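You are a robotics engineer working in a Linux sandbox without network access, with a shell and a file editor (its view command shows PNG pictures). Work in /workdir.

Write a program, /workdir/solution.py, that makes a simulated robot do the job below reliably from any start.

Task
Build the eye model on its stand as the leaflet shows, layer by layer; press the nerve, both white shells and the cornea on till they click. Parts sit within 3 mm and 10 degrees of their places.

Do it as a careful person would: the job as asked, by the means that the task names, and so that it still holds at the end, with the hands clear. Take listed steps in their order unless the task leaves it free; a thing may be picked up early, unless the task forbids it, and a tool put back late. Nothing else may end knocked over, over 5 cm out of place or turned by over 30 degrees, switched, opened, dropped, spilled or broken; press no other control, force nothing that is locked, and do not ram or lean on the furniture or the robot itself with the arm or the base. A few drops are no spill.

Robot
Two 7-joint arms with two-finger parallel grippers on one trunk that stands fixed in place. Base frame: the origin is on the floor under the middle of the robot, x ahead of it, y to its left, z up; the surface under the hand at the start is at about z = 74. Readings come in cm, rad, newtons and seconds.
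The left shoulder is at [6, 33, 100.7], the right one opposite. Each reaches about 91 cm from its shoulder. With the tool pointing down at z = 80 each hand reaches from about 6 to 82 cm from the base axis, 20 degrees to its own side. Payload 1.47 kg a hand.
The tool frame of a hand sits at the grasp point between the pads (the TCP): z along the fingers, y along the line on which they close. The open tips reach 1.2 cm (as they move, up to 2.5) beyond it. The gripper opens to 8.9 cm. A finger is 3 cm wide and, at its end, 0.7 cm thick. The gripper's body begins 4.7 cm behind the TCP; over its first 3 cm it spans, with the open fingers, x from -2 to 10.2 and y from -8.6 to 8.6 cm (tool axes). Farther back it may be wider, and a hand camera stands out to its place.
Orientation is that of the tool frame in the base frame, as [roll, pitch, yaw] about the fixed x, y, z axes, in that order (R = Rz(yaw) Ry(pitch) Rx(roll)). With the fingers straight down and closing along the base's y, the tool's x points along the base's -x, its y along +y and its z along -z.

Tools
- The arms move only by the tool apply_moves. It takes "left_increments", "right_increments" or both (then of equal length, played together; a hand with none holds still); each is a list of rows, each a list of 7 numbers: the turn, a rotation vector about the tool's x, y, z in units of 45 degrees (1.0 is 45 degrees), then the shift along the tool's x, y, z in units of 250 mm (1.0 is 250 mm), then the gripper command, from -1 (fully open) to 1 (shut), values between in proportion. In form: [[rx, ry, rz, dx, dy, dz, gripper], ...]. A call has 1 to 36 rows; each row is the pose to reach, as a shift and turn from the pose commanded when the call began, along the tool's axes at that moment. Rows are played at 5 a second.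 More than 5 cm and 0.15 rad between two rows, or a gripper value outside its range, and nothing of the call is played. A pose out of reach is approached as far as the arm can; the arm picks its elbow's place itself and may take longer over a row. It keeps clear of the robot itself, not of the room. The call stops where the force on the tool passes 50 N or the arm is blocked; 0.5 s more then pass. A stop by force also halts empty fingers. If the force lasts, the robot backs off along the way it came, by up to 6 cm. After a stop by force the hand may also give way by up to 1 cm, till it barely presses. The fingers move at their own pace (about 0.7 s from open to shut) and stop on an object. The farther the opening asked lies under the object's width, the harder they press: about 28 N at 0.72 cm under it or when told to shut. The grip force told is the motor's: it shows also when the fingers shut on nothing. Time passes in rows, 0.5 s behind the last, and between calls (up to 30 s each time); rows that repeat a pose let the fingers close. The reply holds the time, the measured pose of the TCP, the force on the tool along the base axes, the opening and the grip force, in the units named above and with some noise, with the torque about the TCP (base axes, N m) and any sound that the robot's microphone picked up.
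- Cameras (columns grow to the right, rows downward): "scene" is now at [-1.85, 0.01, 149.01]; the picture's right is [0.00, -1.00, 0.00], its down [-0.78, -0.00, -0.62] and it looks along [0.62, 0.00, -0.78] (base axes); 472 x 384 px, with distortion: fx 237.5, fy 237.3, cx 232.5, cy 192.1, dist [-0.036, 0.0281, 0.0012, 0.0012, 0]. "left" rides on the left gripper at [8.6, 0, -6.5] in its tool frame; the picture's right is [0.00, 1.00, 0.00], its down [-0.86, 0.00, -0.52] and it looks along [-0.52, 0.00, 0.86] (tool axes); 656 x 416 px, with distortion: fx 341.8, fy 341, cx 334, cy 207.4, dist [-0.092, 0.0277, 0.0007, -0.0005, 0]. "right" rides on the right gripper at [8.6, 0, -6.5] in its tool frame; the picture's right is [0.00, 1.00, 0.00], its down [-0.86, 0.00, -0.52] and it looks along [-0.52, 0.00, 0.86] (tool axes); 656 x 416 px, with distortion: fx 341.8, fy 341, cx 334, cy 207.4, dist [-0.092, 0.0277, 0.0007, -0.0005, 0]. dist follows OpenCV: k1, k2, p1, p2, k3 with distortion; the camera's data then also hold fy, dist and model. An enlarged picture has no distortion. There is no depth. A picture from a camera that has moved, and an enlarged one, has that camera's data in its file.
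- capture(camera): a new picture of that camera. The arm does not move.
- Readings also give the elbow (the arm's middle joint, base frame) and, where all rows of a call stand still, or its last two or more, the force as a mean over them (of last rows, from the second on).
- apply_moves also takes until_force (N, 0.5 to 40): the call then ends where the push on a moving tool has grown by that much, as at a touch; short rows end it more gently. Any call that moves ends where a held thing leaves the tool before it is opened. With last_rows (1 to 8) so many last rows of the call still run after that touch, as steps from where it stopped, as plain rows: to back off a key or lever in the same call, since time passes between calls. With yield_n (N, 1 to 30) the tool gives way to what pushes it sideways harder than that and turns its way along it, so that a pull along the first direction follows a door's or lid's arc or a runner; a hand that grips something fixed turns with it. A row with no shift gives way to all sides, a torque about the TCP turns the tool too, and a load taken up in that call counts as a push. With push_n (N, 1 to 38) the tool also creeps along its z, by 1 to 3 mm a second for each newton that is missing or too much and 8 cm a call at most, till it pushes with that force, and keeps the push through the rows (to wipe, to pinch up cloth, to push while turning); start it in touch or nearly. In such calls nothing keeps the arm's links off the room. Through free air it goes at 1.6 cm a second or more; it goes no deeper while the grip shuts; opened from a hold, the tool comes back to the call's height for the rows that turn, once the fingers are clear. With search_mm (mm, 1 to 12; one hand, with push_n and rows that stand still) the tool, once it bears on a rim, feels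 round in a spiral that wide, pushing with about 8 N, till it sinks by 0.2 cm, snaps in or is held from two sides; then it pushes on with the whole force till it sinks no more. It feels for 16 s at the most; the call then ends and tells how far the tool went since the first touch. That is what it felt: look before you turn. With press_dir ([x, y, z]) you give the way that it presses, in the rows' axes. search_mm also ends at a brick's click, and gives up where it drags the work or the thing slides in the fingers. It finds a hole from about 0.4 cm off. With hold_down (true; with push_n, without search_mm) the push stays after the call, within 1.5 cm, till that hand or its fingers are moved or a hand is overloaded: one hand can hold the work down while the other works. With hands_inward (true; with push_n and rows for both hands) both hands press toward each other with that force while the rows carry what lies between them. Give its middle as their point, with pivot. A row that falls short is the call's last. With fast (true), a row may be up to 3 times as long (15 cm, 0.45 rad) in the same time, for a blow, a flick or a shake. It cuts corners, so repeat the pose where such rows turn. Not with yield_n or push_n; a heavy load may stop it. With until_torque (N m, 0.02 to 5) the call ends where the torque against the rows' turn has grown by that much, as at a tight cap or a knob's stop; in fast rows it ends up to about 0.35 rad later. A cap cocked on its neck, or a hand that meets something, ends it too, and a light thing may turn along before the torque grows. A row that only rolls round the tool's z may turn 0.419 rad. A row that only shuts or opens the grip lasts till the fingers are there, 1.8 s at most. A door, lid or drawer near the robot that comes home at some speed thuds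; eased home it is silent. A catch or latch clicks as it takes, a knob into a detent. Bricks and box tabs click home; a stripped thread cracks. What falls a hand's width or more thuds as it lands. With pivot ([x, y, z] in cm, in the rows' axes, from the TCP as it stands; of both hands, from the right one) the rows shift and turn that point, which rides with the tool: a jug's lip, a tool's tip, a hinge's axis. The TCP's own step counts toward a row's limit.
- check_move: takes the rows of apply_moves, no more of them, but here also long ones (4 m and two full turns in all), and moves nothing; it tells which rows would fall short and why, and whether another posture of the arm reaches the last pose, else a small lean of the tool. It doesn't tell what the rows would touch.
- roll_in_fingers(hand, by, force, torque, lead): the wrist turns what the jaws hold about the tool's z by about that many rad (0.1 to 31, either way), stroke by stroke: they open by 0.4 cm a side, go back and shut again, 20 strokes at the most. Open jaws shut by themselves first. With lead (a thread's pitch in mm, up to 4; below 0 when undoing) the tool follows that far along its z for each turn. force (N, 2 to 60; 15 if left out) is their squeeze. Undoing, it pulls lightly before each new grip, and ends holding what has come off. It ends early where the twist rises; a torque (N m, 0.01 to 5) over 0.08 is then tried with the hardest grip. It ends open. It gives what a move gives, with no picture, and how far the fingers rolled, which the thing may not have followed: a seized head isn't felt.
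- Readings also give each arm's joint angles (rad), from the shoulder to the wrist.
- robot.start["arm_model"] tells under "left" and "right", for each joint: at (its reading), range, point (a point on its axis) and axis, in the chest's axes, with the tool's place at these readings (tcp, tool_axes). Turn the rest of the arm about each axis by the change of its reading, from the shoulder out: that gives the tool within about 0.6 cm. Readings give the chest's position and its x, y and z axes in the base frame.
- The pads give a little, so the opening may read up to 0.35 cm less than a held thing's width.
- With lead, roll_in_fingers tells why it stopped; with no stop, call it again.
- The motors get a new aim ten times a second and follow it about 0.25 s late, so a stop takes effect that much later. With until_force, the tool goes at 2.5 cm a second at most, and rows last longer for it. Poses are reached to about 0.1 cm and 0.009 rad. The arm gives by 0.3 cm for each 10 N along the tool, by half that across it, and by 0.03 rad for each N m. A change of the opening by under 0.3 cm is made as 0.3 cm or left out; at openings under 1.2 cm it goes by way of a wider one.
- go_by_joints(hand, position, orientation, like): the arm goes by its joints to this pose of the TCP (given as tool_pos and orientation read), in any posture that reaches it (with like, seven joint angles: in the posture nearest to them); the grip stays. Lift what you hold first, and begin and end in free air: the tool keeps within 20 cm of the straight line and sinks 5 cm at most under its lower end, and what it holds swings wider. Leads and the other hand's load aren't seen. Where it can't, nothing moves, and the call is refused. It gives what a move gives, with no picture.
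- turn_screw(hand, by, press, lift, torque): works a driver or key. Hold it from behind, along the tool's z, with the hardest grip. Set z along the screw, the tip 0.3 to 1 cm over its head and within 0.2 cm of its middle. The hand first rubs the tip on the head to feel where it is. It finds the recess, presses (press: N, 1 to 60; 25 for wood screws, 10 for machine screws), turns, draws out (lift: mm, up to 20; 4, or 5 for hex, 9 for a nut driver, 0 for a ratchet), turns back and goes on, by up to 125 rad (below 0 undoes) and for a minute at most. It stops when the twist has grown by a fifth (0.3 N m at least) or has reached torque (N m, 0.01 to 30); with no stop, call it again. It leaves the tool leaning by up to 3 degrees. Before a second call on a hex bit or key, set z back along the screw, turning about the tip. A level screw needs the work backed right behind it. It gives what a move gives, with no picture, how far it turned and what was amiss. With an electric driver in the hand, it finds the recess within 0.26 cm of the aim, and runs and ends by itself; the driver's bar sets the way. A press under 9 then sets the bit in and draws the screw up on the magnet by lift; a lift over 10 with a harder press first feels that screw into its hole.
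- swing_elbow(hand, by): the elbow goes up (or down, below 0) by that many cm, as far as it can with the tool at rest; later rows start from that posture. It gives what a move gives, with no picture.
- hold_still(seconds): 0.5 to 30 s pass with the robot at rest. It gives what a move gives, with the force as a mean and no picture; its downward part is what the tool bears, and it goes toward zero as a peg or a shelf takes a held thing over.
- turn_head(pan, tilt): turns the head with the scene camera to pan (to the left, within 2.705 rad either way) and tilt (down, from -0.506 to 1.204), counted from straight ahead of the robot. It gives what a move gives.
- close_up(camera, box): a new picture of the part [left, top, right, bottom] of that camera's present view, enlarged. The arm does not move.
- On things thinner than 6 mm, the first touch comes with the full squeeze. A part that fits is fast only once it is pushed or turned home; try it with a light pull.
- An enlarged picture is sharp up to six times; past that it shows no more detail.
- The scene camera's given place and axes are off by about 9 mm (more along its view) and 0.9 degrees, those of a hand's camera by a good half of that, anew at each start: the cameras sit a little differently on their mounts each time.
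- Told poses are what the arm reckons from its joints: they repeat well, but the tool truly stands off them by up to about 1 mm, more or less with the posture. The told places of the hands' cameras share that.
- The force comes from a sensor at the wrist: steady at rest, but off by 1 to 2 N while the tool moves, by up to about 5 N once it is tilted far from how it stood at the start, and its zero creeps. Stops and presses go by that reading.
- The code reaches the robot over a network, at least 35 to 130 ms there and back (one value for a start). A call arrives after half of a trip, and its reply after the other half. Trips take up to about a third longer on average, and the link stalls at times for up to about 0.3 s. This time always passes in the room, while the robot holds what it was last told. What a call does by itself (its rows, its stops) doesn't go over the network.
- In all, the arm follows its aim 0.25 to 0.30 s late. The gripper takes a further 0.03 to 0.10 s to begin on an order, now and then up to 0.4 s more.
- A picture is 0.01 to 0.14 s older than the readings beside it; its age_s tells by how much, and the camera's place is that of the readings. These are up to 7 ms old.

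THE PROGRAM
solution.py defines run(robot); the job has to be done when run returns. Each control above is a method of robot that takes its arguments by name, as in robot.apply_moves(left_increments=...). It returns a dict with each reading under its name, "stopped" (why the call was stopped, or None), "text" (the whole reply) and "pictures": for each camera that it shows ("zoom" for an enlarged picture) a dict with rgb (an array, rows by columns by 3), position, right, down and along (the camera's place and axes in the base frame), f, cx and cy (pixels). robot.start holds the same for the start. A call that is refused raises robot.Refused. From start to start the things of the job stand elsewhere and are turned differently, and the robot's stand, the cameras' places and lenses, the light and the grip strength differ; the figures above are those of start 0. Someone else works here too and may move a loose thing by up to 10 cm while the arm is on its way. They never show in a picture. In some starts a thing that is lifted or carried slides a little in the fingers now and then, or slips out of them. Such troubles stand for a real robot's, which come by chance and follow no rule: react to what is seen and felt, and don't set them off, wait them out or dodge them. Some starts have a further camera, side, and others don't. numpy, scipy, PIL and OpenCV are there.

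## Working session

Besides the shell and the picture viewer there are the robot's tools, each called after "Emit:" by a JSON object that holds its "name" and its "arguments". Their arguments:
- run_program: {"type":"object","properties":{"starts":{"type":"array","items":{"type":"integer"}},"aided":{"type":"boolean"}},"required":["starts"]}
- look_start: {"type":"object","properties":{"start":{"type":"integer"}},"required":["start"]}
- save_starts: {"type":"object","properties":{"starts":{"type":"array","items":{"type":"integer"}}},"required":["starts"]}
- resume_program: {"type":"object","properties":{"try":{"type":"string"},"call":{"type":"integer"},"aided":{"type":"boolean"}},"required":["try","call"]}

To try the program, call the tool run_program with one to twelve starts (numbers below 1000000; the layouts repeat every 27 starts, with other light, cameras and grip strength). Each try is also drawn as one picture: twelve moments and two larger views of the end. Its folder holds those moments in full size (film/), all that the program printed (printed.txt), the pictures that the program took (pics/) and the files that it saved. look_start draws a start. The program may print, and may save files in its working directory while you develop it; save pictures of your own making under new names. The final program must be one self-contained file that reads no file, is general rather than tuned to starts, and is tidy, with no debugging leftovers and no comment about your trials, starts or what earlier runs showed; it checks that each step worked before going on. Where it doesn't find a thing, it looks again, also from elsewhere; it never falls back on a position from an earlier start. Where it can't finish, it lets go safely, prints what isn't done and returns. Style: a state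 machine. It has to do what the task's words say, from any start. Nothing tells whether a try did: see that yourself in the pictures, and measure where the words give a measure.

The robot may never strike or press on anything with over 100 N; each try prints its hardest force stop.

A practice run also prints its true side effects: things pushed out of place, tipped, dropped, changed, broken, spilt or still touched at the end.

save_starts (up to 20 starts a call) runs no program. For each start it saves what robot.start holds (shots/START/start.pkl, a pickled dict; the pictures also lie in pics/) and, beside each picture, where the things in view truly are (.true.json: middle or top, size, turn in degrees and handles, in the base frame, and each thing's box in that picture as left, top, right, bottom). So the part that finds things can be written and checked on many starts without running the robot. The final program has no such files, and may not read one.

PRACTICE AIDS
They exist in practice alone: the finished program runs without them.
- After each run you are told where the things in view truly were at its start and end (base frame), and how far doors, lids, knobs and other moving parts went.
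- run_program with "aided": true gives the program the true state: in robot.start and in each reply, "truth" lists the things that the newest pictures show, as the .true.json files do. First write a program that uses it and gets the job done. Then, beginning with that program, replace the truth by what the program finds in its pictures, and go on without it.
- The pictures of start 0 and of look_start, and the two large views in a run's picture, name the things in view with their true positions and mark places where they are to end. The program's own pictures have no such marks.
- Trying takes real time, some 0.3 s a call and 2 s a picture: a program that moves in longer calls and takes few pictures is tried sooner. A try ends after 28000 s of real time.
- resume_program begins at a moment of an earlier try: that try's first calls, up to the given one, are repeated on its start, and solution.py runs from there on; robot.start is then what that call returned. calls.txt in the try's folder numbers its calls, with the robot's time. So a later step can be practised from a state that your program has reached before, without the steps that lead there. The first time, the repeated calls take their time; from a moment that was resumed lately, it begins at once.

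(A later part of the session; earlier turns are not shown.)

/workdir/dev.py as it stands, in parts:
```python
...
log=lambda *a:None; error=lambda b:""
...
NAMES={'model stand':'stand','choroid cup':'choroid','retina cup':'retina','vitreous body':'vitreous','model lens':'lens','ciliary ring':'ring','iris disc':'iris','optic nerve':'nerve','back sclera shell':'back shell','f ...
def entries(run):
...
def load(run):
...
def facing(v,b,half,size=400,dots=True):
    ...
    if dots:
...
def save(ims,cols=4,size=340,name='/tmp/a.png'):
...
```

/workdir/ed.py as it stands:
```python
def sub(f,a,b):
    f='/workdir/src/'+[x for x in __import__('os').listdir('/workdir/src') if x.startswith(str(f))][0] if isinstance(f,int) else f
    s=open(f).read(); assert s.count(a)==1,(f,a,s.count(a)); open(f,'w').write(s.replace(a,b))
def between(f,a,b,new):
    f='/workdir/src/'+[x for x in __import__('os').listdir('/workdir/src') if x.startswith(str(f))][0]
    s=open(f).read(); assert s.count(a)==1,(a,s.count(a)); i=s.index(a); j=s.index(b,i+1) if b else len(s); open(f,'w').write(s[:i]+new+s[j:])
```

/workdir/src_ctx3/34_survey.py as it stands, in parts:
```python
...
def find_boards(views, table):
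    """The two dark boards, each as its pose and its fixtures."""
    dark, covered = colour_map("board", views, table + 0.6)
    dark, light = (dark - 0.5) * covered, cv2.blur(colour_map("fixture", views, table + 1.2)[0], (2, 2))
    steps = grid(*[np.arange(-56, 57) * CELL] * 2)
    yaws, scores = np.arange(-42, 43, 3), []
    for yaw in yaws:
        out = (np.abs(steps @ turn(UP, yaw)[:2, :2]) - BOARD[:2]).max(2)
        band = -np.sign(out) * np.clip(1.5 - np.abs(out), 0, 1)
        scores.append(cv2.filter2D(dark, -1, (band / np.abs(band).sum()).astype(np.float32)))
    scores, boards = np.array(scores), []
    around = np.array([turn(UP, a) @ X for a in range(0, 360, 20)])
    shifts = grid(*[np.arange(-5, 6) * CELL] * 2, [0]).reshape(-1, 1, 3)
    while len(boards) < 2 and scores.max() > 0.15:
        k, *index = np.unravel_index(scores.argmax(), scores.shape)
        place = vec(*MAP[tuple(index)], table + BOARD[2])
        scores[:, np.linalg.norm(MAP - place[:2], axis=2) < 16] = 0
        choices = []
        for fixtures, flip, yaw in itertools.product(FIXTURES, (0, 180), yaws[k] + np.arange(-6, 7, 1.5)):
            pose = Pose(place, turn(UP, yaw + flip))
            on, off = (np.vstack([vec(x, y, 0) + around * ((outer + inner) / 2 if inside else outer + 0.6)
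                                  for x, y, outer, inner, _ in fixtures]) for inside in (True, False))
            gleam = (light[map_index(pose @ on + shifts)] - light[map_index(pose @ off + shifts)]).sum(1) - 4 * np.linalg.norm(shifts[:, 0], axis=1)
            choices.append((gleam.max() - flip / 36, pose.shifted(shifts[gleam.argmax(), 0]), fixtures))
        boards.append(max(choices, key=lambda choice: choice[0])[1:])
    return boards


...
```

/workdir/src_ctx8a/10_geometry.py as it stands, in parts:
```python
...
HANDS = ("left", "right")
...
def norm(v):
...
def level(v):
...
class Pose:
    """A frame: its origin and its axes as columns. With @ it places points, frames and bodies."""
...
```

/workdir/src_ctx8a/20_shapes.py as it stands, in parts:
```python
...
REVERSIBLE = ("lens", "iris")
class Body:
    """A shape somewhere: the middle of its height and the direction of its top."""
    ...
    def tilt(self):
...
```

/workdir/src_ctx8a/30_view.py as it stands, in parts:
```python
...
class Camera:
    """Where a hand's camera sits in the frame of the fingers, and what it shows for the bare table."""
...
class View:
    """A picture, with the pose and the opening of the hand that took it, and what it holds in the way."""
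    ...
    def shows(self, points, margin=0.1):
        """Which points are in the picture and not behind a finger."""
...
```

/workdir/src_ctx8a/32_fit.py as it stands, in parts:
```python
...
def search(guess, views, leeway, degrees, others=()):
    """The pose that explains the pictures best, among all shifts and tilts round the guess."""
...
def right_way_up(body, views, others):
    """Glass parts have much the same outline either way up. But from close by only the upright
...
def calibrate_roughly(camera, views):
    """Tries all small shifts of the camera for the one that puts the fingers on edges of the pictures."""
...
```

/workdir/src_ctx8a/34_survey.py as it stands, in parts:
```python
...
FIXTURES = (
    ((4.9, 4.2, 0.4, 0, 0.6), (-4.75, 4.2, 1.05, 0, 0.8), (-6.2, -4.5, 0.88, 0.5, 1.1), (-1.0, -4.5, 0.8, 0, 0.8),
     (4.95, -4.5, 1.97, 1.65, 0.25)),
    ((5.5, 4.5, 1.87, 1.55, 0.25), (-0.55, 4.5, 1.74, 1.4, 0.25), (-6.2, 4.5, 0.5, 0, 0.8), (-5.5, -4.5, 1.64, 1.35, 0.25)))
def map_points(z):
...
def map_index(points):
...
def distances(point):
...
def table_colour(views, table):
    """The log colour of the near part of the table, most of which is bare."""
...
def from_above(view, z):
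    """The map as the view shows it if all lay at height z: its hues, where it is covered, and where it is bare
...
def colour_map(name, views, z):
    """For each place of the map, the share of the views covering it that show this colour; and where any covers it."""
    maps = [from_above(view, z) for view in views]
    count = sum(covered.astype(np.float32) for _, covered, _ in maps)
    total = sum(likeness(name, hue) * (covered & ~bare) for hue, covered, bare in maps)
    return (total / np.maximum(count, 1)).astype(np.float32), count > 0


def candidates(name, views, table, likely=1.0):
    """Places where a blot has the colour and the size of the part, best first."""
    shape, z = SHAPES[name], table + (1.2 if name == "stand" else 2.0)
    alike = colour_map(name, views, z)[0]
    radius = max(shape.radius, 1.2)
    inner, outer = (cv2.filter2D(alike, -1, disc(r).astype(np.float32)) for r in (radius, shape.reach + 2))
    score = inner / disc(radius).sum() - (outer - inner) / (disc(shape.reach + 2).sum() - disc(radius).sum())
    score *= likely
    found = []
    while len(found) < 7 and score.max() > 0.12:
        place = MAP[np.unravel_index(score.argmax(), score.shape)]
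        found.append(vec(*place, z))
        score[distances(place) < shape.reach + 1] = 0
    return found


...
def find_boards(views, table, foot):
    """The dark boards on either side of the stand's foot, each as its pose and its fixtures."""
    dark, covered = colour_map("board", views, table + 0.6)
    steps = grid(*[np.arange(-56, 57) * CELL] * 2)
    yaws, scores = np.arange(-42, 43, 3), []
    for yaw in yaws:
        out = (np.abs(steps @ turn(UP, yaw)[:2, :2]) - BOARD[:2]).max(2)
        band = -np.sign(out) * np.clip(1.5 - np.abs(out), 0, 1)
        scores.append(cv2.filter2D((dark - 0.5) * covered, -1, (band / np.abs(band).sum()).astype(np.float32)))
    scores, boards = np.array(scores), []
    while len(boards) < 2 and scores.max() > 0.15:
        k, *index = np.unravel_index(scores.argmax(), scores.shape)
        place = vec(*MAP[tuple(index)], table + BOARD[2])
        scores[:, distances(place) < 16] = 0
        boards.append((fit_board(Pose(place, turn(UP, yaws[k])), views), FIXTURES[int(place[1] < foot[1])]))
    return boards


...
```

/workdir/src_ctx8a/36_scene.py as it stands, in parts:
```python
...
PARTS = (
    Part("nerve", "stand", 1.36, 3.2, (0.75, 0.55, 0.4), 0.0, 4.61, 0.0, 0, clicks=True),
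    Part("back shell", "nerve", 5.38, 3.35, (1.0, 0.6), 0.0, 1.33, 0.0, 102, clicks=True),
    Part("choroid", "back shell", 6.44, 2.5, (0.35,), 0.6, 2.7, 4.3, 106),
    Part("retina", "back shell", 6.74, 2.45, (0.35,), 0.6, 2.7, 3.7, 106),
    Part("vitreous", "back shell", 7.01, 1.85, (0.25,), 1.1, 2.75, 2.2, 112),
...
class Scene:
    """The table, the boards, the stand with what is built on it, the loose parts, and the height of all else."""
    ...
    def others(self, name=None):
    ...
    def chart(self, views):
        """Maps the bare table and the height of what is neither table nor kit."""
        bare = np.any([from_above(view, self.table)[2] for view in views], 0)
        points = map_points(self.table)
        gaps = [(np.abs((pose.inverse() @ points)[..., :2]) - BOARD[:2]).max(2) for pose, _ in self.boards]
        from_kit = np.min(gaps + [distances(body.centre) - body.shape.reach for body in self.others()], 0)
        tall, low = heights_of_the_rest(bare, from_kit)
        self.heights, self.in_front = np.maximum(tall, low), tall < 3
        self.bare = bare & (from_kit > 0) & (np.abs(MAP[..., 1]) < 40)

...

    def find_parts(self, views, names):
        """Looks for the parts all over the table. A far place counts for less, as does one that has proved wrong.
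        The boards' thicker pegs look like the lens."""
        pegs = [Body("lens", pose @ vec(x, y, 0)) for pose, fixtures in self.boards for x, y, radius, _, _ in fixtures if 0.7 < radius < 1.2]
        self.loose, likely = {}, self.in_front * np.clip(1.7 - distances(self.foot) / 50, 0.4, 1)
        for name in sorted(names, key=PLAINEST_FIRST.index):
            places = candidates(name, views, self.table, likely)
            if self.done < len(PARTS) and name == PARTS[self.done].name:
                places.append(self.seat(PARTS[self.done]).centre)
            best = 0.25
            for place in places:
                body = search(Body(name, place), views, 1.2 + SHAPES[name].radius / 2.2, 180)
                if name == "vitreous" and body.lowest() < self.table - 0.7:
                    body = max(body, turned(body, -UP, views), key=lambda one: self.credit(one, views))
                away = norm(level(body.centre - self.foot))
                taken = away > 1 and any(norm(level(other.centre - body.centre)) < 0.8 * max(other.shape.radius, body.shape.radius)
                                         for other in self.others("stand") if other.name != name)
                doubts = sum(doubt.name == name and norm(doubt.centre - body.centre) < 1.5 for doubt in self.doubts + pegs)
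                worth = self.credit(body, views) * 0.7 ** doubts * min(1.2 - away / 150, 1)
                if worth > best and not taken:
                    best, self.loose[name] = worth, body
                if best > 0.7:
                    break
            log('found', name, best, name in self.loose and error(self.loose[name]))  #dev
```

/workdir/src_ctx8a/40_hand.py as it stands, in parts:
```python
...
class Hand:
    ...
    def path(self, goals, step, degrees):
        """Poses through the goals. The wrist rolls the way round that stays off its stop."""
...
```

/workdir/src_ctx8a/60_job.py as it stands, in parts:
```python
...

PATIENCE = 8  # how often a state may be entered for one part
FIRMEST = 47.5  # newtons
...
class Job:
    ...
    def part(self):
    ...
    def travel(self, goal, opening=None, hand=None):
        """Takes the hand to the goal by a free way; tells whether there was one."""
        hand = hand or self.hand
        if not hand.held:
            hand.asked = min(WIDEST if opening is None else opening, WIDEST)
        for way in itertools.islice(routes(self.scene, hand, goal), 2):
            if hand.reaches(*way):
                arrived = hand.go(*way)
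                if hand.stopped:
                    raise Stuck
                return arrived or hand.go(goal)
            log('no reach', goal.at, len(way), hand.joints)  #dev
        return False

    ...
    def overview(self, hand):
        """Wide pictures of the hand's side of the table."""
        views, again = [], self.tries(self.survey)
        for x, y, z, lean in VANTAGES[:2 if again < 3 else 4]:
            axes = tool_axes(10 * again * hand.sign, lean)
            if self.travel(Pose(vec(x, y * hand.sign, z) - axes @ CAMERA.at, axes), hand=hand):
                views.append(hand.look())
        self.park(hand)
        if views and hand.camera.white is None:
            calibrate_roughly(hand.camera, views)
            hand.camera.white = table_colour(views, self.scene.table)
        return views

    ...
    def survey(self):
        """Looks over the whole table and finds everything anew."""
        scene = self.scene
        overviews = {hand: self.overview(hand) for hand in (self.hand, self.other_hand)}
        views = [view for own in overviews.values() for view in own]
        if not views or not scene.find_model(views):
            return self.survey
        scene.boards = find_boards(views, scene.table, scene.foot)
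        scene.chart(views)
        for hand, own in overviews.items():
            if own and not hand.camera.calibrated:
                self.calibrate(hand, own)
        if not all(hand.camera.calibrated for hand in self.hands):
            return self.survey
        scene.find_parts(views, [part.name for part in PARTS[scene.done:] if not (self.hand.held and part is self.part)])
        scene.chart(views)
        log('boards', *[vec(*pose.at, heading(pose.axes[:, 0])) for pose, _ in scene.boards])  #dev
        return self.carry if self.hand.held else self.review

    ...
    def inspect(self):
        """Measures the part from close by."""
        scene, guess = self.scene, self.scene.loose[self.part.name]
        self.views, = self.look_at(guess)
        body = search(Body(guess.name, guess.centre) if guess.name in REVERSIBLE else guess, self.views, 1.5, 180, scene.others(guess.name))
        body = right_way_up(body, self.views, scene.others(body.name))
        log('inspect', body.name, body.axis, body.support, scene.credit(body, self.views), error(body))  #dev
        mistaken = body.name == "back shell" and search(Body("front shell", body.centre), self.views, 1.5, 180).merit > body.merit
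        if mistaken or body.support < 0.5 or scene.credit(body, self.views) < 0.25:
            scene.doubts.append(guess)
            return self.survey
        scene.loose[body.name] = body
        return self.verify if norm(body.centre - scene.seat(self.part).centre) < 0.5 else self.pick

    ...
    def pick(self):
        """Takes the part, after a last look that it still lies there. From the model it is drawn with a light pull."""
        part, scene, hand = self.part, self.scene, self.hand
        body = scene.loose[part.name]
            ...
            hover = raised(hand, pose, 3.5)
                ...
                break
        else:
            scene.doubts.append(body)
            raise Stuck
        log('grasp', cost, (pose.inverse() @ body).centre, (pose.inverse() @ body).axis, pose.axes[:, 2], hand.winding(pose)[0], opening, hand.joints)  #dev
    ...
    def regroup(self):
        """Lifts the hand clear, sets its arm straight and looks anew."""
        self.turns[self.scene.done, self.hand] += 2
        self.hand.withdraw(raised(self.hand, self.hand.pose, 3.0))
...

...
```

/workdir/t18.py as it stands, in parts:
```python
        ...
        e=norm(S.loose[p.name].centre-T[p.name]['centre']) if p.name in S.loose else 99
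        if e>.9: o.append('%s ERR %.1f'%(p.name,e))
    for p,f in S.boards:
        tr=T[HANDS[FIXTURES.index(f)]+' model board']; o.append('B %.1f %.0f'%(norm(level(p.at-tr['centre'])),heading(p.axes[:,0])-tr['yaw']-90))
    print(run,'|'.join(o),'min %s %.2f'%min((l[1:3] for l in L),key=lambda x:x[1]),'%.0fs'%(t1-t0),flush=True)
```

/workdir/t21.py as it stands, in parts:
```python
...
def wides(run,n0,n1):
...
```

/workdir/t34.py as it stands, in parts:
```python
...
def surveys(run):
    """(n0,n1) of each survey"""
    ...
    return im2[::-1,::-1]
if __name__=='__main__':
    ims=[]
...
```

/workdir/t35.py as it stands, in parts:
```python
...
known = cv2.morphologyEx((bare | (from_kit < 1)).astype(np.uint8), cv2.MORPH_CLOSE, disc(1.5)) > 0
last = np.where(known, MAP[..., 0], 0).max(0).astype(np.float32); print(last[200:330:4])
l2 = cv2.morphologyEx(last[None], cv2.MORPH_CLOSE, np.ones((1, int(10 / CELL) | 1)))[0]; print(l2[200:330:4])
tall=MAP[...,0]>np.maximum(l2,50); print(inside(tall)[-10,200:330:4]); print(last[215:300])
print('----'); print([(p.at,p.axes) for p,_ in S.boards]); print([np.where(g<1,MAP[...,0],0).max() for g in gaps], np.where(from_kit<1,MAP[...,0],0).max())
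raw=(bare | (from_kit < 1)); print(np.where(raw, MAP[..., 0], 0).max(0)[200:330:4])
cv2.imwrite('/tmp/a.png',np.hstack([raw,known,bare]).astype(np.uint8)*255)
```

```bash
cd /workdir && cat > t36.py <<'E'
"""cache first surveys"""
from t34 import *
import os
os.makedirs('cache',exist_ok=True)
seen=set()
for f in sorted(glob.glob('runs/0[12]*/dev.txt')):
    run=f.split('/')[1]
    if int(run[:3])<11 or run[3:] in seen or os.path.exists(f'cache/{run}.pkl'): continue
    try: n0,n1=surveys(run)[0]
    except Exception as x: continue
    if n0>5: continue
    seen.add(run[3:]); T={}; pics=[]; 
    for e in entries(run):
        for t in e['reply'].get('truth') or []: T.setdefault(NAMES.get(t['name'],t['name']),t)
        if e['call']=='capture' and len(pics)<4: h=e['kw']['camera']; pics.append((h,e['reply']['pictures'][h],e['read'][h+'_opening']))
        if e.get('n')==n1+1: s=e['state']; break
    pickle.dump(dict(T=T,pics=pics,mounts={h:s[h][0] for h in HANDS},table=s['table'],foot=s['foot']),open(f'cache/{run}.pkl','wb')); print(run,end=' ')
E
python t36.py; cat > t37.py <<'E'
"""offline first survey: t37.py 0|1 [boards]"""
from dev import *
import dev
def prepare(f):
    D=pickle.load(open(f,'rb')); cams={h:Camera() for h in HANDS}; W=[]
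    for h,p,o in D['pics']: v=View(p,cams[h],o); v.rgb=p['rgb']; W.append(v)
    for h in HANDS:
        own=[v for v in W if v.camera is cams[h]]; calibrate_roughly(cams[h],own); cams[h].white=table_colour(own,74)
    return D,cams,W
if __name__=='__main__':
  for f in sorted(glob.glob('cache/*.pkl'))[int(sys.argv[1])::2]:
    D,cams,W=prepare(f); T=D['T']; S=Scene(); S.foot=D['foot']; o=[]
    B=[]; dev.log=lambda *a:B.append(a)
    S.boards=find_boards(W,74,S.foot); S.chart(W)
    for p,fx in S.boards:
        tr=T.get(HANDS[FIXTURES.index(fx)]+' model board'); e=norm(level(p.at-tr['centre'])) if tr else -1
        o.append(('B %.1f' if e<.7 else 'BOARD ERR %.1f')%e)
    if len(sys.argv)>2: print(f[6:-4],*o,*['%.2f'%b[1] for b in B]); continue
    for h in HANDS: cams[h].mount=Pose(*D['mounts'][h])
    S.table=D['table']
    L=[]; dev.log=lambda *a:L.append(a); S.find_parts(W,[p.name for p in PARTS]); dev.log=lambda *a:None
    for p in PARTS:
        e=norm(S.loose[p.name].centre-T[p.name]['centre']) if p.name in S.loose else 99
        if e>.9: o.append('%s ERR %.1f'%(p.name,e))
    print(f[6:-4],'|'.join(o),'min %s %.2f'%min((l[1:3] for l in L if l[0]=='found'),key=lambda x:x[1]),flush=True)
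E
python - <<'E'
from ed import *
sub(34,"        scores[:, distances(place) < 16] = 0\n","        log('board', scores.max())  #dev\n        scores[:, distances(place) < 16] = 0\n")
E
(python t37.py 0 b > /tmp/o0 & python t37.py 1 b > /tmp/o1; wait); sort /tmp/o0 /tmp/o1 | paste - - 
```

```text
011_start27 011_start28 011_start29 011_start31 011_start33 011_start34 011_start36 011_start38 012_start35 012_start37 012_start39 012_start40 013_start54 013_start57 013_start58 013_start59 013_start60 013_start61 013_start65 013_start67 020_start108 020_start110 020_start111 020_start112 020_start113 020_start114 020_start115 020_start117 020_start118 020_start120 022_start135 022_start136 022_start137 022_start138 022_start139 022_start140 022_start141 022_start142 022_start143 022_start144 022_start145 022_start146 011_start27 B 0.3 B 0.3 0.33 0.20	011_start28 B 0.2 B 0.3 0.23 0.23
011_start29 B 0.3 B 0.4 0.35 0.24	011_start31 B 0.1 BOARD ERR 1.3 0.24 0.18
011_start33 B 0.1 B 0.2 0.27 0.18	011_start34 B 0.1 B 0.1 0.26 0.16
011_start36 B 0.2 B 0.2 0.29 0.23	011_start38 B 0.4 B 0.0 0.28 0.26
012_start35 B 0.2 B 0.0 0.29 0.21	012_start37 B 0.1 B 0.0 0.27 0.27
012_start39 B 0.4 B 0.1 0.30 0.24	012_start40 B 0.1 BOARD ERR 1.6 0.25 0.17
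013_start54 B 0.2 B 0.3 0.32 0.20	013_start57 B 0.3 BOARD ERR 1.2 0.26 0.19
013_start58 B 0.1 BOARD ERR 1.1 0.26 0.19	013_start59 B 0.3 B 0.3 0.31 0.23
013_start60 B 0.3 B 0.2 0.30 0.23	013_start61 B 0.6 B 0.3 0.28 0.20
013_start65 B 0.1 B 0.4 0.28 0.26	013_start67 B 0.3 B 0.4 0.25 0.18
020_start108 B 0.3 B 0.3 0.31 0.19	020_start110 B 0.0 B 0.2 0.31 0.22
020_start111 B 0.1 B 0.2 0.27 0.21	020_start112 B 0.2 B 0.2 0.28 0.21
020_start113 B 0.2 B 0.2 0.28 0.22	020_start114 B 0.3 B 0.2 0.27 0.23
020_start115 B 0.2 B 0.1 0.27 0.20	020_start117 B 0.2 B 0.2 0.30 0.25
020_start118 B 0.1 B 0.1 0.26 0.25	020_start120 B 0.3 B 0.3 0.32 0.21
022_start135 B 0.2 B 0.1 0.32 0.23	022_start136 B 0.3 B 0.4 0.27 0.26
022_start137 B 0.2 B 0.2 0.33 0.21	022_start138 B 0.2 B 0.3 0.31 0.26
022_start139 B 0.3 BOARD ERR 25.9 0.27 0.19	022_start140 B 0.4 B 0.1 0.32 0.27
022_start141 B 0.1 B 0.2 0.21 0.19	022_start142 B 0.2 B 0.3 0.27 0.21
022_start143 B 0.2 B 0.2 0.28 0.27	022_start144 B 0.1 B 0.2 0.31 0.26
022_start145 B 0.2 B 0.0 0.28 0.27	022_start146 B 0.4 B 0.2 0.30 0.25
```

```bash
cd /workdir && python - <<'E'
from ed import *
sub(34,'''    dark, covered = colour_map("board", views, table + 0.6)
''','''    contrast = colour_map("board", views, table + 0.6) - bare_map(views, table + 0.6)
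''')
sub(34,"cv2.filter2D((dark - 0.5) * covered, -1,","cv2.filter2D(contrast, -1,")
sub(34,'''the share of the views covering it that show this colour; and where any covers it."""''','''the share of the views covering it that show this colour."""''')
sub(34,"astype(np.float32), count > 0\n","""astype(np.float32)


def bare_map(views, z):
    return np.any([from_above(view, z)[2] for view in views], 0)
""")
sub(34,"alike = colour_map(name, views, z)[0]","alike = colour_map(name, views, z)")
sub(36,"        bare = np.any([from_above(view, self.table)[2] for view in views], 0)\n        points = map_points(self.table)\n","        bare, points = bare_map(views, self.table), map_points(self.table)\n")
sub(34,"while len(boards) < 2 and scores.max() > 0.15:","while len(boards) < 3 and scores.max() > 0.0:")
E
(python t37.py 0 b > /tmp/o0 & python t37.py 1 b > /tmp/o1; wait); sort /tmp/o0 /tmp/o1 | sed 's/BOARD ERR/E/g' | paste - - 
```

```text
011_start27 B 0.3 B 0.2 E 26.0 0.42 0.33 0.27	011_start28 B 0.2 B 0.4 E 53.5 0.40 0.37 0.30
011_start29 B 0.3 B 0.6 E 26.6 0.50 0.38 0.28	011_start31 B 0.5 E 1.0 E 25.2 0.38 0.35 0.35
011_start33 B 0.1 B 0.3 E 24.6 0.41 0.34 0.24	011_start34 B 0.1 B 0.1 E 26.2 0.41 0.34 0.24
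011_start36 B 0.2 B 0.2 E 26.8 0.46 0.37 0.31	011_start38 B 0.1 B 0.4 E 25.6 0.41 0.41 0.23
012_start35 B 0.2 B 0.0 E 23.6 0.43 0.37 0.25	012_start37 B 0.1 B 0.0 E 27.9 0.40 0.36 0.31
012_start39 B 0.4 B 0.1 E 30.3 0.41 0.28 0.28	012_start40 B 0.1 B 0.7 E 25.3 0.41 0.34 0.32
013_start54 B 0.2 B 0.3 E 26.1 0.43 0.31 0.31	013_start57 B 0.3 E 1.2 E 23.6 0.44 0.37 0.25
013_start58 B 0.1 B 0.6 E 26.8 0.42 0.35 0.29	013_start59 B 0.3 B 0.3 E 51.5 0.41 0.31 0.21
013_start60 B 0.3 B 0.1 E 22.6 0.44 0.36 0.23	013_start61 B 0.6 B 0.3 E 25.9 0.40 0.38 0.29
013_start65 B 0.4 B 0.1 E 51.9 0.40 0.39 0.25	013_start67 B 0.3 E 2.1 E 26.8 0.41 0.35 0.26
020_start108 B 0.3 B 0.3 E 26.0 0.41 0.34 0.28	020_start110 B 0.1 B 0.4 E 27.0 0.44 0.36 0.25
020_start111 B 0.1 B 0.1 E 52.1 0.44 0.37 0.31	020_start112 B 0.2 B 0.6 E 26.4 0.43 0.34 0.32
020_start113 B 0.2 B 0.3 E 30.2 0.39 0.29 0.21	020_start114 B 0.3 B 0.1 E 24.6 0.40 0.36 0.26
020_start115 B 0.2 B 0.1 E 26.0 0.39 0.36 0.28	020_start117 B 0.2 B 0.2 E 27.4 0.44 0.36 0.28
020_start118 B 0.1 E 28.0 B 0.1 0.37 0.35 0.33	020_start120 B 0.3 B 0.3 E 30.4 0.42 0.29 0.23
022_start135 B 0.2 B 0.1 E 52.0 0.43 0.34 0.26	022_start136 B 0.4 B 0.3 E 53.4 0.40 0.39 0.30
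022_start137 B 0.2 B 0.3 E 26.8 0.48 0.38 0.27	022_start138 B 0.2 B 0.3 E 52.5 0.48 0.38 0.30
022_start139 B 0.3 E 25.9 B 0.7 0.43 0.38 0.32	022_start140 B 0.6 B 0.1 E 25.6 0.37 0.37 0.21
022_start141 B 0.1 B 0.2 E 22.5 0.35 0.34 0.24	022_start142 B 0.2 B 0.2 E 26.0 0.41 0.37 0.28
022_start143 B 0.2 B 0.2 E 23.1 0.41 0.38 0.23	022_start144 B 0.1 B 0.2 E 27.8 0.47 0.38 0.27
022_start145 B 0.0 B 0.2 E 28.0 0.38 0.37 0.32	022_start146 B 0.2 B 0.4 E 51.0 0.41 0.37 0.30
```

```bash
cd /workdir && python - <<'E'
from ed import *
sub(34,'''    contrast = colour_map("board", views, table + 0.6) - bare_map(views, table + 0.6)
''','''    dark = colour_map("board", views, table + 0.6)
''')
sub(34,"cv2.filter2D(contrast, -1,","cv2.filter2D(dark, -1,")
E
(python t37.py 0 b > /tmp/o0 & python t37.py 1 b > /tmp/o1; wait); sort /tmp/o0 /tmp/o1 | sed 's/BOARD ERR/E/g' | paste - - 
```

```text
011_start27 B 0.3 B 0.3 E 41.8 0.29 0.17 0.08	011_start28 B 0.2 B 0.3 E 15.8 0.20 0.20 0.09
011_start29 B 0.3 B 0.4 E 29.2 0.32 0.21 0.08	011_start31 B 0.1 E 1.3 E 25.2 0.20 0.15 0.13
011_start33 B 0.1 B 0.2 E 19.6 0.24 0.15 0.10	011_start34 B 0.1 B 0.1 E 15.9 0.22 0.13 0.10
011_start36 B 0.2 B 0.2 E 31.0 0.25 0.20 0.09	011_start38 B 0.4 B 0.0 E 15.7 0.25 0.23 0.06
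012_start35 B 0.2 B 0.0 E 31.6 0.26 0.18 0.09	012_start37 B 0.1 B 0.0 E 36.5 0.24 0.24 0.16
012_start39 B 0.4 B 0.1 E 36.7 0.27 0.20 0.13	012_start40 B 0.1 E 1.6 E 25.2 0.22 0.14 0.12
013_start54 B 0.2 B 0.3 E 34.5 0.28 0.17 0.10	013_start57 B 0.3 E 1.2 E 29.0 0.22 0.15 0.12
013_start58 B 0.1 B 0.3 E 25.2 0.23 0.16 0.09	013_start59 B 0.3 B 0.3 E 16.8 0.28 0.20 0.08
013_start60 B 0.3 B 0.2 E 19.9 0.27 0.20 0.07	013_start61 B 0.6 B 0.3 E 25.9 0.25 0.17 0.09
013_start65 B 0.1 B 0.4 E 15.6 0.25 0.22 0.08	013_start67 B 0.3 B 0.4 E 31.3 0.22 0.15 0.09
020_start108 B 0.3 B 0.3 E 34.9 0.28 0.16 0.10	020_start110 B 0.0 B 0.2 E 29.3 0.28 0.19 0.07
020_start111 B 0.1 B 0.2 E 23.7 0.24 0.18 0.12	020_start112 B 0.2 B 0.2 E 26.3 0.24 0.18 0.10
020_start113 B 0.2 B 0.2 E 16.6 0.25 0.18 0.08	020_start114 B 0.3 B 0.2 E 27.5 0.24 0.20 0.08
020_start115 B 0.2 B 0.1 E 28.2 0.24 0.17 0.09	020_start117 B 0.2 B 0.2 E 25.8 0.26 0.21 0.08
020_start118 B 0.1 B 0.1 E 36.6 0.23 0.21 0.17	020_start120 B 0.3 B 0.3 E 37.7 0.29 0.18 0.09
022_start135 B 0.2 B 0.1 E 22.0 0.29 0.20 0.07	022_start136 B 0.3 B 0.4 E 15.8 0.24 0.23 0.08
022_start137 B 0.2 B 0.2 E 27.0 0.30 0.18 0.09	022_start138 B 0.2 B 0.3 E 30.4 0.27 0.22 0.08
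022_start139 B 0.3 E 25.9 E 0.9 0.23 0.15 0.15	022_start140 B 0.4 B 0.1 E 16.0 0.29 0.24 0.06
022_start141 B 0.1 B 0.2 E 16.5 0.18 0.16 0.10	022_start142 B 0.2 B 0.3 E 25.9 0.24 0.17 0.08
022_start143 B 0.2 B 0.2 E 30.3 0.24 0.24 0.07	022_start144 B 0.1 B 0.2 E 31.7 0.28 0.23 0.07
022_start145 B 0.2 B 0.0 E 36.0 0.24 0.24 0.14	022_start146 B 0.4 B 0.2 E 16.1 0.27 0.22 0.09
```

```bash
cd /workdir && cat > t38.py <<'E'
from t37 import *
ims=[]
for r in sys.argv[1:]:
    D,cams,W=prepare(glob.glob(f'cache/*start{r}.pkl')[0]); dark=colour_map('board',W,74.6); bare=bare_map(W,74.6)
    im=np.dstack([dark*255,bare*120,dark*255]).astype(np.uint8)
    ims.append(im[::-1,::-1])
ims+=[ims[0]*0]*(-len(ims)%3)
cv2.imwrite('/tmp/a.png',np.vstack([np.hstack(ims[k:k+3]) for k in range(0,len(ims),3)]))
E
python t38.py 139 34 40 31 118 145
```

```text
(no output)
```

View /tmp/a.png

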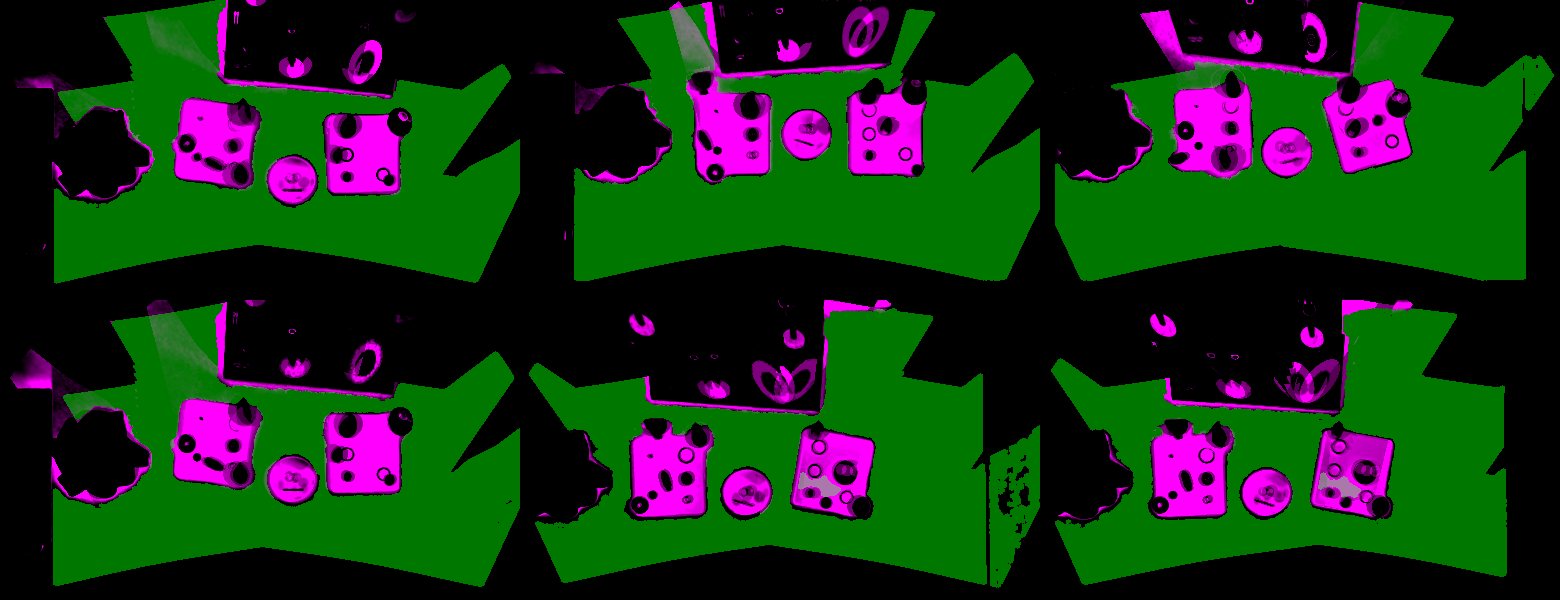

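```bash
cd /workdir && python - <<'E'
from ed import *
sub(34,"""        scores.append(cv2.filter2D(dark, -1, (band / np.abs(band).sum()).astype(np.float32)))
""","""        scores.append(cv2.filter2D(dark, -1, (band / np.abs(band).sum() + 0.4 * (out < 0) / (out < 0).sum()).astype(np.float32)))
""")
E
(python t37.py 0 b > /tmp/o0 & python t37.py 1 b > /tmp/o1; wait); sort /tmp/o0 /tmp/o1 | sed 's/BOARD ERR/E/g' | paste - - 
```

```text
011_start27 B 0.3 B 0.3 E 16.4 0.63 0.47 0.20	011_start28 B 0.2 B 0.3 E 15.0 0.51 0.50 0.25
011_start29 B 0.3 B 0.4 E 16.1 0.62 0.50 0.22	011_start31 B 0.1 E 1.3 E 15.9 0.52 0.46 0.22
011_start33 B 0.1 B 0.2 E 16.1 0.54 0.50 0.23	011_start34 B 0.1 B 0.1 E 15.7 0.56 0.45 0.24
011_start36 B 0.2 B 0.2 E 16.8 0.56 0.52 0.23	011_start38 B 0.4 B 0.0 E 15.5 0.52 0.49 0.20
012_start35 B 0.2 B 0.0 E 17.3 0.55 0.48 0.21	012_start37 B 0.0 B 0.1 E 36.5 0.58 0.54 0.25
012_start39 B 0.4 B 0.1 E 36.7 0.57 0.43 0.20	012_start40 B 0.1 B 0.7 E 16.3 0.54 0.45 0.22
013_start54 B 0.2 B 0.3 E 16.5 0.60 0.47 0.20	013_start57 B 0.3 E 1.2 E 23.6 0.54 0.47 0.30
013_start58 B 0.1 B 0.3 E 15.9 0.54 0.46 0.23	013_start59 B 0.3 B 0.3 E 16.3 0.61 0.45 0.21
013_start60 B 0.3 B 0.2 E 16.4 0.55 0.55 0.22	013_start61 B 0.6 B 0.3 E 16.2 0.59 0.49 0.23
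013_start65 B 0.1 B 0.4 E 15.0 0.53 0.50 0.22	013_start67 B 0.3 B 0.4 E 16.4 0.53 0.47 0.22
020_start108 B 0.3 B 0.3 E 16.3 0.62 0.47 0.20	020_start110 B 0.0 B 0.2 E 15.8 0.60 0.49 0.21
020_start111 B 0.1 B 0.2 E 23.7 0.52 0.50 0.30	020_start112 B 0.2 B 0.2 E 16.6 0.56 0.48 0.21
020_start113 B 0.2 B 0.2 E 16.6 0.55 0.43 0.21	020_start114 B 0.2 B 0.3 E 15.5 0.55 0.53 0.24
020_start115 B 0.2 B 0.1 E 15.7 0.57 0.49 0.24	020_start117 B 0.2 B 0.2 E 15.7 0.57 0.53 0.22
020_start118 B 0.1 B 0.1 E 36.7 0.54 0.52 0.25	020_start120 B 0.3 B 0.3 E 37.7 0.59 0.41 0.22
022_start135 B 0.2 B 0.1 E 15.9 0.62 0.50 0.20	022_start136 B 0.3 B 0.4 E 15.1 0.54 0.52 0.22
022_start137 B 0.2 B 0.2 E 15.9 0.62 0.48 0.22	022_start138 B 0.2 B 0.3 E 15.7 0.60 0.55 0.23
022_start139 B 0.3 E 0.9 E 16.4 0.55 0.46 0.22	022_start140 B 0.4 B 0.1 E 16.3 0.62 0.56 0.20
022_start141 B 0.2 B 0.1 E 16.5 0.50 0.47 0.22	022_start142 B 0.2 B 0.3 E 15.7 0.57 0.49 0.21
022_start143 B 0.2 B 0.2 E 17.3 0.55 0.53 0.21	022_start144 B 0.1 B 0.2 E 15.9 0.58 0.55 0.21
022_start145 B 0.2 B 0.0 E 36.0 0.58 0.51 0.23	022_start146 B 0.4 B 0.2 E 15.4 0.55 0.49 0.22
```

```bash
cd /workdir && python - <<'E'
from ed import *
sub(34,"while len(boards) < 3 and scores.max() > 0.0:","while len(boards) < 2 and scores.max() > 0.33:")
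sub(34,"        log('board', scores.max())  #dev\n","")
sub(60,"        scene.boards = find_boards(views, scene.table, scene.foot)\n","        scene.boards, scene.loose = find_boards(views, scene.table, scene.foot), {}\n")
sub(36,"        self.loose, likely = {}, self.in_front *","        likely = self.in_front *")
sub(36,'''    def find_parts(self, views, names):''','''    def may_be_printed(self, body, views):
        """Whether the body's middle is seen only against something tall, as the pictures on the leaflet are."""
        rays = [body.centre - view.eye for view in views if view.shows(body.centre)]
        return not any(self.in_front[map_index(body.centre + ray * (self.table - body.centre[2]) / ray[2])] for ray in rays)

    def find_parts(self, views, names):''')
sub(36,"norm(doubt.centre - body.centre) < 1.5 for doubt in self.doubts + pegs)\n","norm(doubt.centre - body.centre) < 1.5 for doubt in self.doubts + pegs)\n                doubts += 2 * (away > 1 and self.may_be_printed(body, views))\n")
sub(60,"VANTAGES[:2 if again < 3 else 4]","VANTAGES[:2 if again < 2 else 4]")
sub(60,"            scene.doubts.append(body)\n            raise Stuck","            raise Stuck")
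sub(60,'''        """Lifts the hand clear, sets its arm straight and looks anew."""
''','''        """Lifts the hand clear, sets its arm straight and looks anew, less sure of where the part lies."""
        if self.part.name in self.scene.loose:
            self.scene.doubts.append(self.scene.loose[self.part.name])
''')
sub(60,"PATIENCE = 8 ","PATIENCE = 10 ")
E
sed -i '/^PATIENCE=8/d' exp/devrun.py
cat > t39.py <<'E'
from t34 import *
vs=[v for v in wides('022_start144',115,121)]+[v for v in wides('022_start144',159,165)]
b=Body('back shell',(70.3,34.9,76.55)); ims=[]
for k in (0,2):
    V=vs[k:k+2]; f=search(b,V,1.5,180); print(f.centre,f.tilt(),f.support,[v.eye for v in V])
    for v in V: ims+=[cv2.resize(v.rgb,(340,340)),facing(v,f,4.5,340)]
save(ims,4)
V=vs[:2]; g=Body('back shell',(71.7,35.3,75.5)); f=search(g,V,1.5,180); print(f.centre,f.tilt(),f.support); f=search(f,V,1.5,180); print(f.centre,f.tilt(),f.support)
E
python t39.py
```

```text
[70.25 34.91 76.54] 0.31087099276531915 0.909805935276235 [array([64.23, 27.85, 92.94]), array([74.22, 25.16, 93.  ])]
[70.26 34.9  76.56] 0.3447169893711863 0.8495615325225327 [array([62.77, 27.39, 94.14]), array([73.  , 24.57, 94.06])]
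[70.31 35.01 76.76] 4.649515982231917 0.5078843125623911
[70.25 34.91 76.54] 0.31227883923642796 0.9110308012102817
```

View /tmp/a.png

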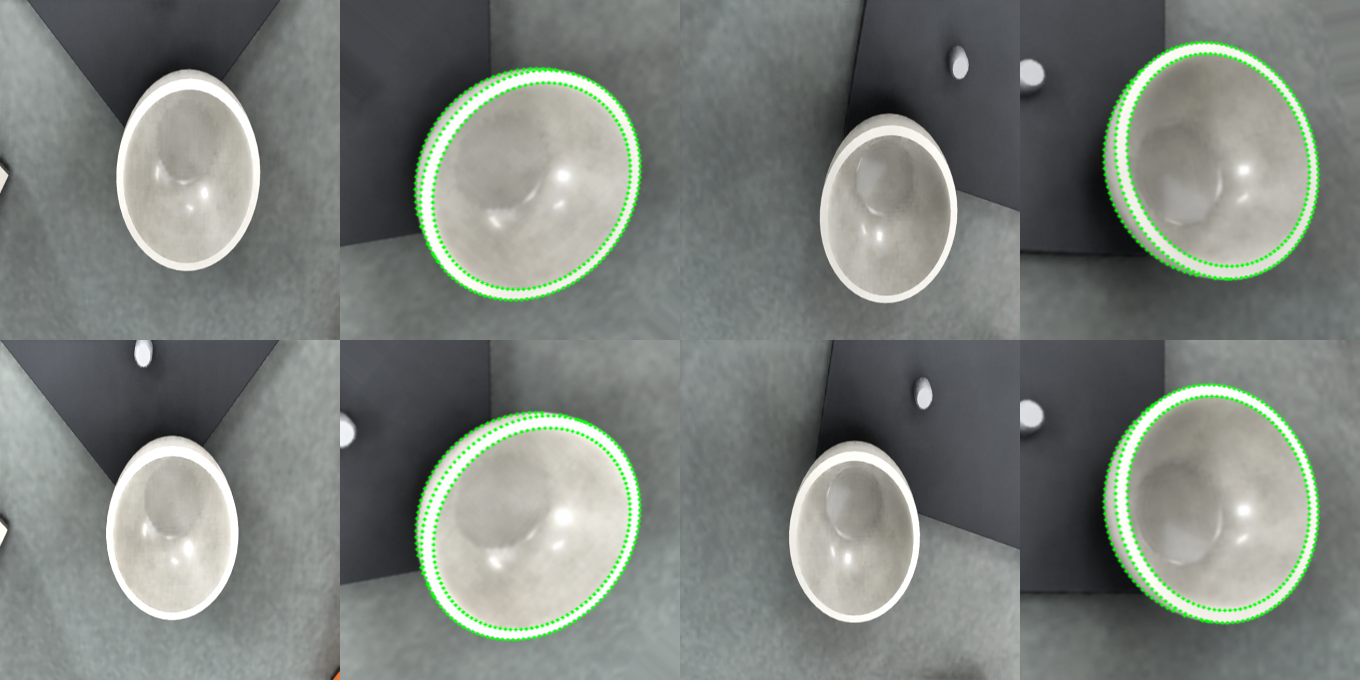

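```bash
cd /workdir && python - <<'E'
from ed import *
sub(60,'''        body = search(Body(guess.name, guess.centre) if guess.name in REVERSIBLE else guess, self.views, 1.5, 180, scene.others(guess.name))
        body = right_way_up(body, self.views, scene.others(body.name))
''','''        others = scene.others(guess.name)
        body = search(Body(guess.name, guess.centre) if guess.name in REVERSIBLE else guess, self.views, 1.5, 180, others)
        if norm(body.centre - guess.centre) > 1:
            body = search(body, self.views, 1.5, 180, others)
        body = right_way_up(body, self.views, others)
''')
E
(python t37.py 0 > /tmp/o0 & python t37.py 1 > /tmp/o1; wait); sort /tmp/o0 /tmp/o1 | sed 's/BOARD ERR/E/g' | paste - - 
```

```text
011_start27 B 0.3|B 0.3 min choroid 0.53	011_start28 B 0.2|B 0.3 min nerve 0.61
011_start29 B 0.3|B 0.4 min choroid 0.51	011_start31 B 0.1|E 1.3 min ring 0.62
011_start33 B 0.1|B 0.2|vitreous ERR 0.9 min cornea 0.57	011_start34 B 0.1|B 0.1|vitreous ERR 0.9 min ring 0.66
011_start36 B 0.2|B 0.2 min ring 0.55	011_start38 B 0.4|B 0.0 min choroid 0.54
012_start35 B 0.2|B 0.0 min choroid 0.59	012_start37 B 0.0|B 0.1 min nerve 0.68
012_start39 B 0.4|B 0.1 min ring 0.62	012_start40 B 0.1|B 0.7 min nerve 0.61
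013_start54 B 0.2|B 0.3 min retina 0.56	013_start57 B 0.3|E 1.2 min back shell 0.33
013_start58 B 0.1|B 0.3 min cornea 0.53	013_start59 B 0.3|B 0.3 min choroid 0.65
013_start60 B 0.3|B 0.2 min choroid 0.56	013_start61 B 0.6|B 0.3 min choroid 0.58
013_start65 B 0.1|B 0.4 min choroid 0.64	013_start67 B 0.3|B 0.4 min nerve 0.58
020_start108 B 0.3|B 0.3 min choroid 0.43	020_start110 B 0.0|B 0.2 min choroid 0.60
020_start111 B 0.1|B 0.2 min retina 0.62	020_start112 B 0.2|B 0.2 min ring 0.51
020_start113 B 0.2|B 0.2 min choroid 0.57	020_start114 B 0.2|B 0.3 min choroid 0.60
020_start115 B 0.2|B 0.1|vitreous ERR 1.1 min ring 0.57	020_start117 B 0.2|B 0.2 min vitreous 0.63
020_start118 B 0.1|B 0.1 min choroid 0.54	020_start120 B 0.3|B 0.3 min choroid 0.55
022_start135 B 0.2|B 0.1 min choroid 0.55	022_start136 B 0.3|B 0.4 min nerve 0.59
022_start137 B 0.2|B 0.2 min choroid 0.63	022_start138 B 0.2|B 0.3|cornea ERR 0.9 min ring 0.62
022_start139 B 0.3|E 0.9 min cornea 0.51	022_start140 B 0.4|B 0.1 min choroid 0.64
022_start141 B 0.2|B 0.1|vitreous ERR 1.0 min nerve 0.53	022_start142 B 0.2|B 0.3|vitreous ERR 1.1 min ring 0.62
022_start143 B 0.2|B 0.2 min nerve 0.57	022_start144 B 0.1|B 0.2|back shell ERR 1.9 min back shell 0.54
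022_start145 B 0.2|B 0.0 min choroid 0.64	022_start146 B 0.4|B 0.2 min choroid 0.62
```

```bash
cd /workdir && grep -v -E ' bear| pull|found' runs/022_start141/dev.txt | sed -n '/chosen nerve/,/chosen back/p' | grep -v ' > ' | cut -c1-210 | head -50
```

```text
75 #38 chosen nerve 25.36
83 #44 inspect nerve [-1.00 0.01 -0.00] 0.86 0.73 at [65.3 0.4 74.8] t90 err [-0.16 -0.06 -0.04] tilt 90
87 #47 grasp 25.35 [-0.22 0.00 1.95] [1.00 0.00 -0.00] [0.00 -0.00 -1.00] 28.47 3.00 [0.38 0.92 0.20 1.16 -0.18 1.08 -2.56]
87 #48 still [0.10 0.01 -0.07] 0.88
93 #51 shut [-0.02 -0.09 0.06] 1.51 28.00 [-0.20 0.60 0.10]
94 #53 held [-0.44 0.00 2.07] [1.00 -0.00 0.04] along 0.36 0.77 0.42 1.51
105 #58 put down 20.69 [44.79 1.54 74.86] [0.86 0.50 -0.04] drop -0.01 [0.04 0.03 -0.01] [0.00 0.00 -1.00] [1.14 0.47 -0.47 2.11 0.34 0.64 0.96]
107 #60 chosen nerve 23.44
118 #67 inspect nerve [0.87 0.50 -0.01] 0.83 0.70 at [44.7 1.4 74.7] t90 err [-0.08 -0.01 -0.13] tilt 90
121 #70 grasp 27.31 [0.22 0.00 2.10] [-1.00 0.00 -0.00] [-0.01 -0.00 -1.00] 68.87 3.00 [0.72 0.34 -0.05 2.11 0.03 0.69 -1.97]
121 #71 still [0.00 0.00 0.08] 0.82
126 #74 shut [-0.05 -0.01 -0.01] 1.51 20.20 [0.10 -0.30 0.50]
127 #76 held [0.18 -0.01 2.06] [-1.00 -0.00 0.01] along -0.02 0.74 0.74 1.51
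131 #80 put down 13.12 [44.80 1.56 74.86] [0.87 0.49 -0.00] drop 0.05 [0.04 0.05 0.04] [0.00 0.00 -1.00] [0.74 0.41 -0.07 2.12 0.05 0.61 -1.98]
134 #82 chosen nerve 30.26
139 #88 inspect nerve [0.87 0.50 -0.01] 0.82 0.70 at [44.7 1.5 74.7] t90 err [-0.08 -0.05 -0.13] tilt 90
142 #91 grasp 27.10 [0.22 0.00 1.95] [-1.00 0.00 -0.00] [-0.00 -0.00 -1.00] 68.67 3.00 [0.73 0.34 -0.05 2.12 0.03 0.69 -1.96]
142 #92 still [-0.02 0.01 0.04] 0.82
147 #95 shut [0.08 -0.08 0.00] 1.56 20.10 [0.10 -0.70 0.30]
148 #97 held [0.25 -0.00 1.97] [-1.00 0.00 0.02] along 0.01 0.75 0.52 1.56
153 #101 put down 13.41 [44.81 1.51 74.83] [0.86 0.51 -0.02] drop -0.02 [0.06 0.01 -0.01] [0.00 0.00 -1.00] [0.70 0.42 -0.03 2.12 0.03 0.61 -1.96]
161 #106 chosen nerve 28.02
167 #112 inspect nerve [0.86 0.50 -0.01] 0.81 0.69 at [44.9 1.7 74.8] t90 err [0.06 0.15 -0.01] tilt 90
171 #115 grasp 27.96 [-0.22 0.00 1.95] [1.00 0.00 -0.00] [-0.01 -0.00 -1.00] 191.45 3.00 [0.79 0.40 -0.07 2.02 0.05 0.72 0.17]
171 #116 still [-0.09 0.00 -0.03] 0.84
176 #119 shut [-0.04 -0.06 -0.07] 1.51 19.70 [-0.40 0.00 0.00]
177 #121 held [-0.17 -0.01 1.90] [1.00 -0.00 0.00] along 0.09 0.70 0.70 1.51
183 #125 put down 16.68 [44.50 -0.92 74.88] [0.97 -0.26 -0.00] drop 0.07 [-0.01 0.08 0.06] [0.00 0.00 -1.00] [0.89 0.43 -0.19 2.12 0.13 0.60 0.86]
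185 #127 chosen nerve 14.58
196 #134 inspect nerve [0.97 -0.26 0.00] 0.78 0.67 at [44.4 -0.9 74.8] t90 err [0.10 0.13 -0.01] tilt 90
201 #137 grasp 16.17 [-0.59 -0.00 2.68] [-0.57 -0.00 -0.82] [-0.79 0.21 -0.57] 38.64 3.00 [0.19 1.00 0.34 1.21 0.32 1.71 -2.47]
201 #138 still [-0.05 -0.01 -0.02] 0.85
207 #141 shut [-0.04 -0.01 0.01] 1.51 19.50 [0.10 -0.10 0.00]
208 #143 held [-0.62 0.00 2.71] [-0.56 0.00 -0.83] along 0.03 0.79 0.79 1.51
212 #146 place 4.24 0.00 [0.43 -0.36 -0.83] 78.60 [0.10 -0.14 3.36] [0.80 0.51 -0.23 1.88 -0.73 0.73 -1.29]
212 #147 held [-0.62 -0.00 2.73] [-0.55 0.00 -0.83] along 0.01 0.78 0.78 1.51
212 #148 track [0.01 0.03 0.01] 0.76
212 #149 guide stand [0.01 -0.01 0.00] [0.00 -0.00 0.01] 0.75
214 #151 held [-0.62 0.01 2.74] [-0.54 0.01 -0.84] along 0.00 0.84 0.84 1.51
218 #154 lowered [0.06 -0.03 0.15] [-0.60 -1.10 2.50] False
224 #159 seated [-0.01 -0.05 0.16] 0.17 False
229 #164 track [-0.04 -0.03 0.00] 0.87
232 #166 touch [0.05 0.04 0.16] [0.00 0.00 -1.00]
237 #170 pressed [-0.00 -0.01 0.04] True
241 #179 track [0.01 -0.00 0.02] 0.85
241 #179 verify nerve [0.03 -0.03 0.00] 0.03 0.77 0.77 at [61.1 -9.1 77.7] t0 err [0.02 0.10 0.02] tilt 0
247 #181 chosen back shell 12.56
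```

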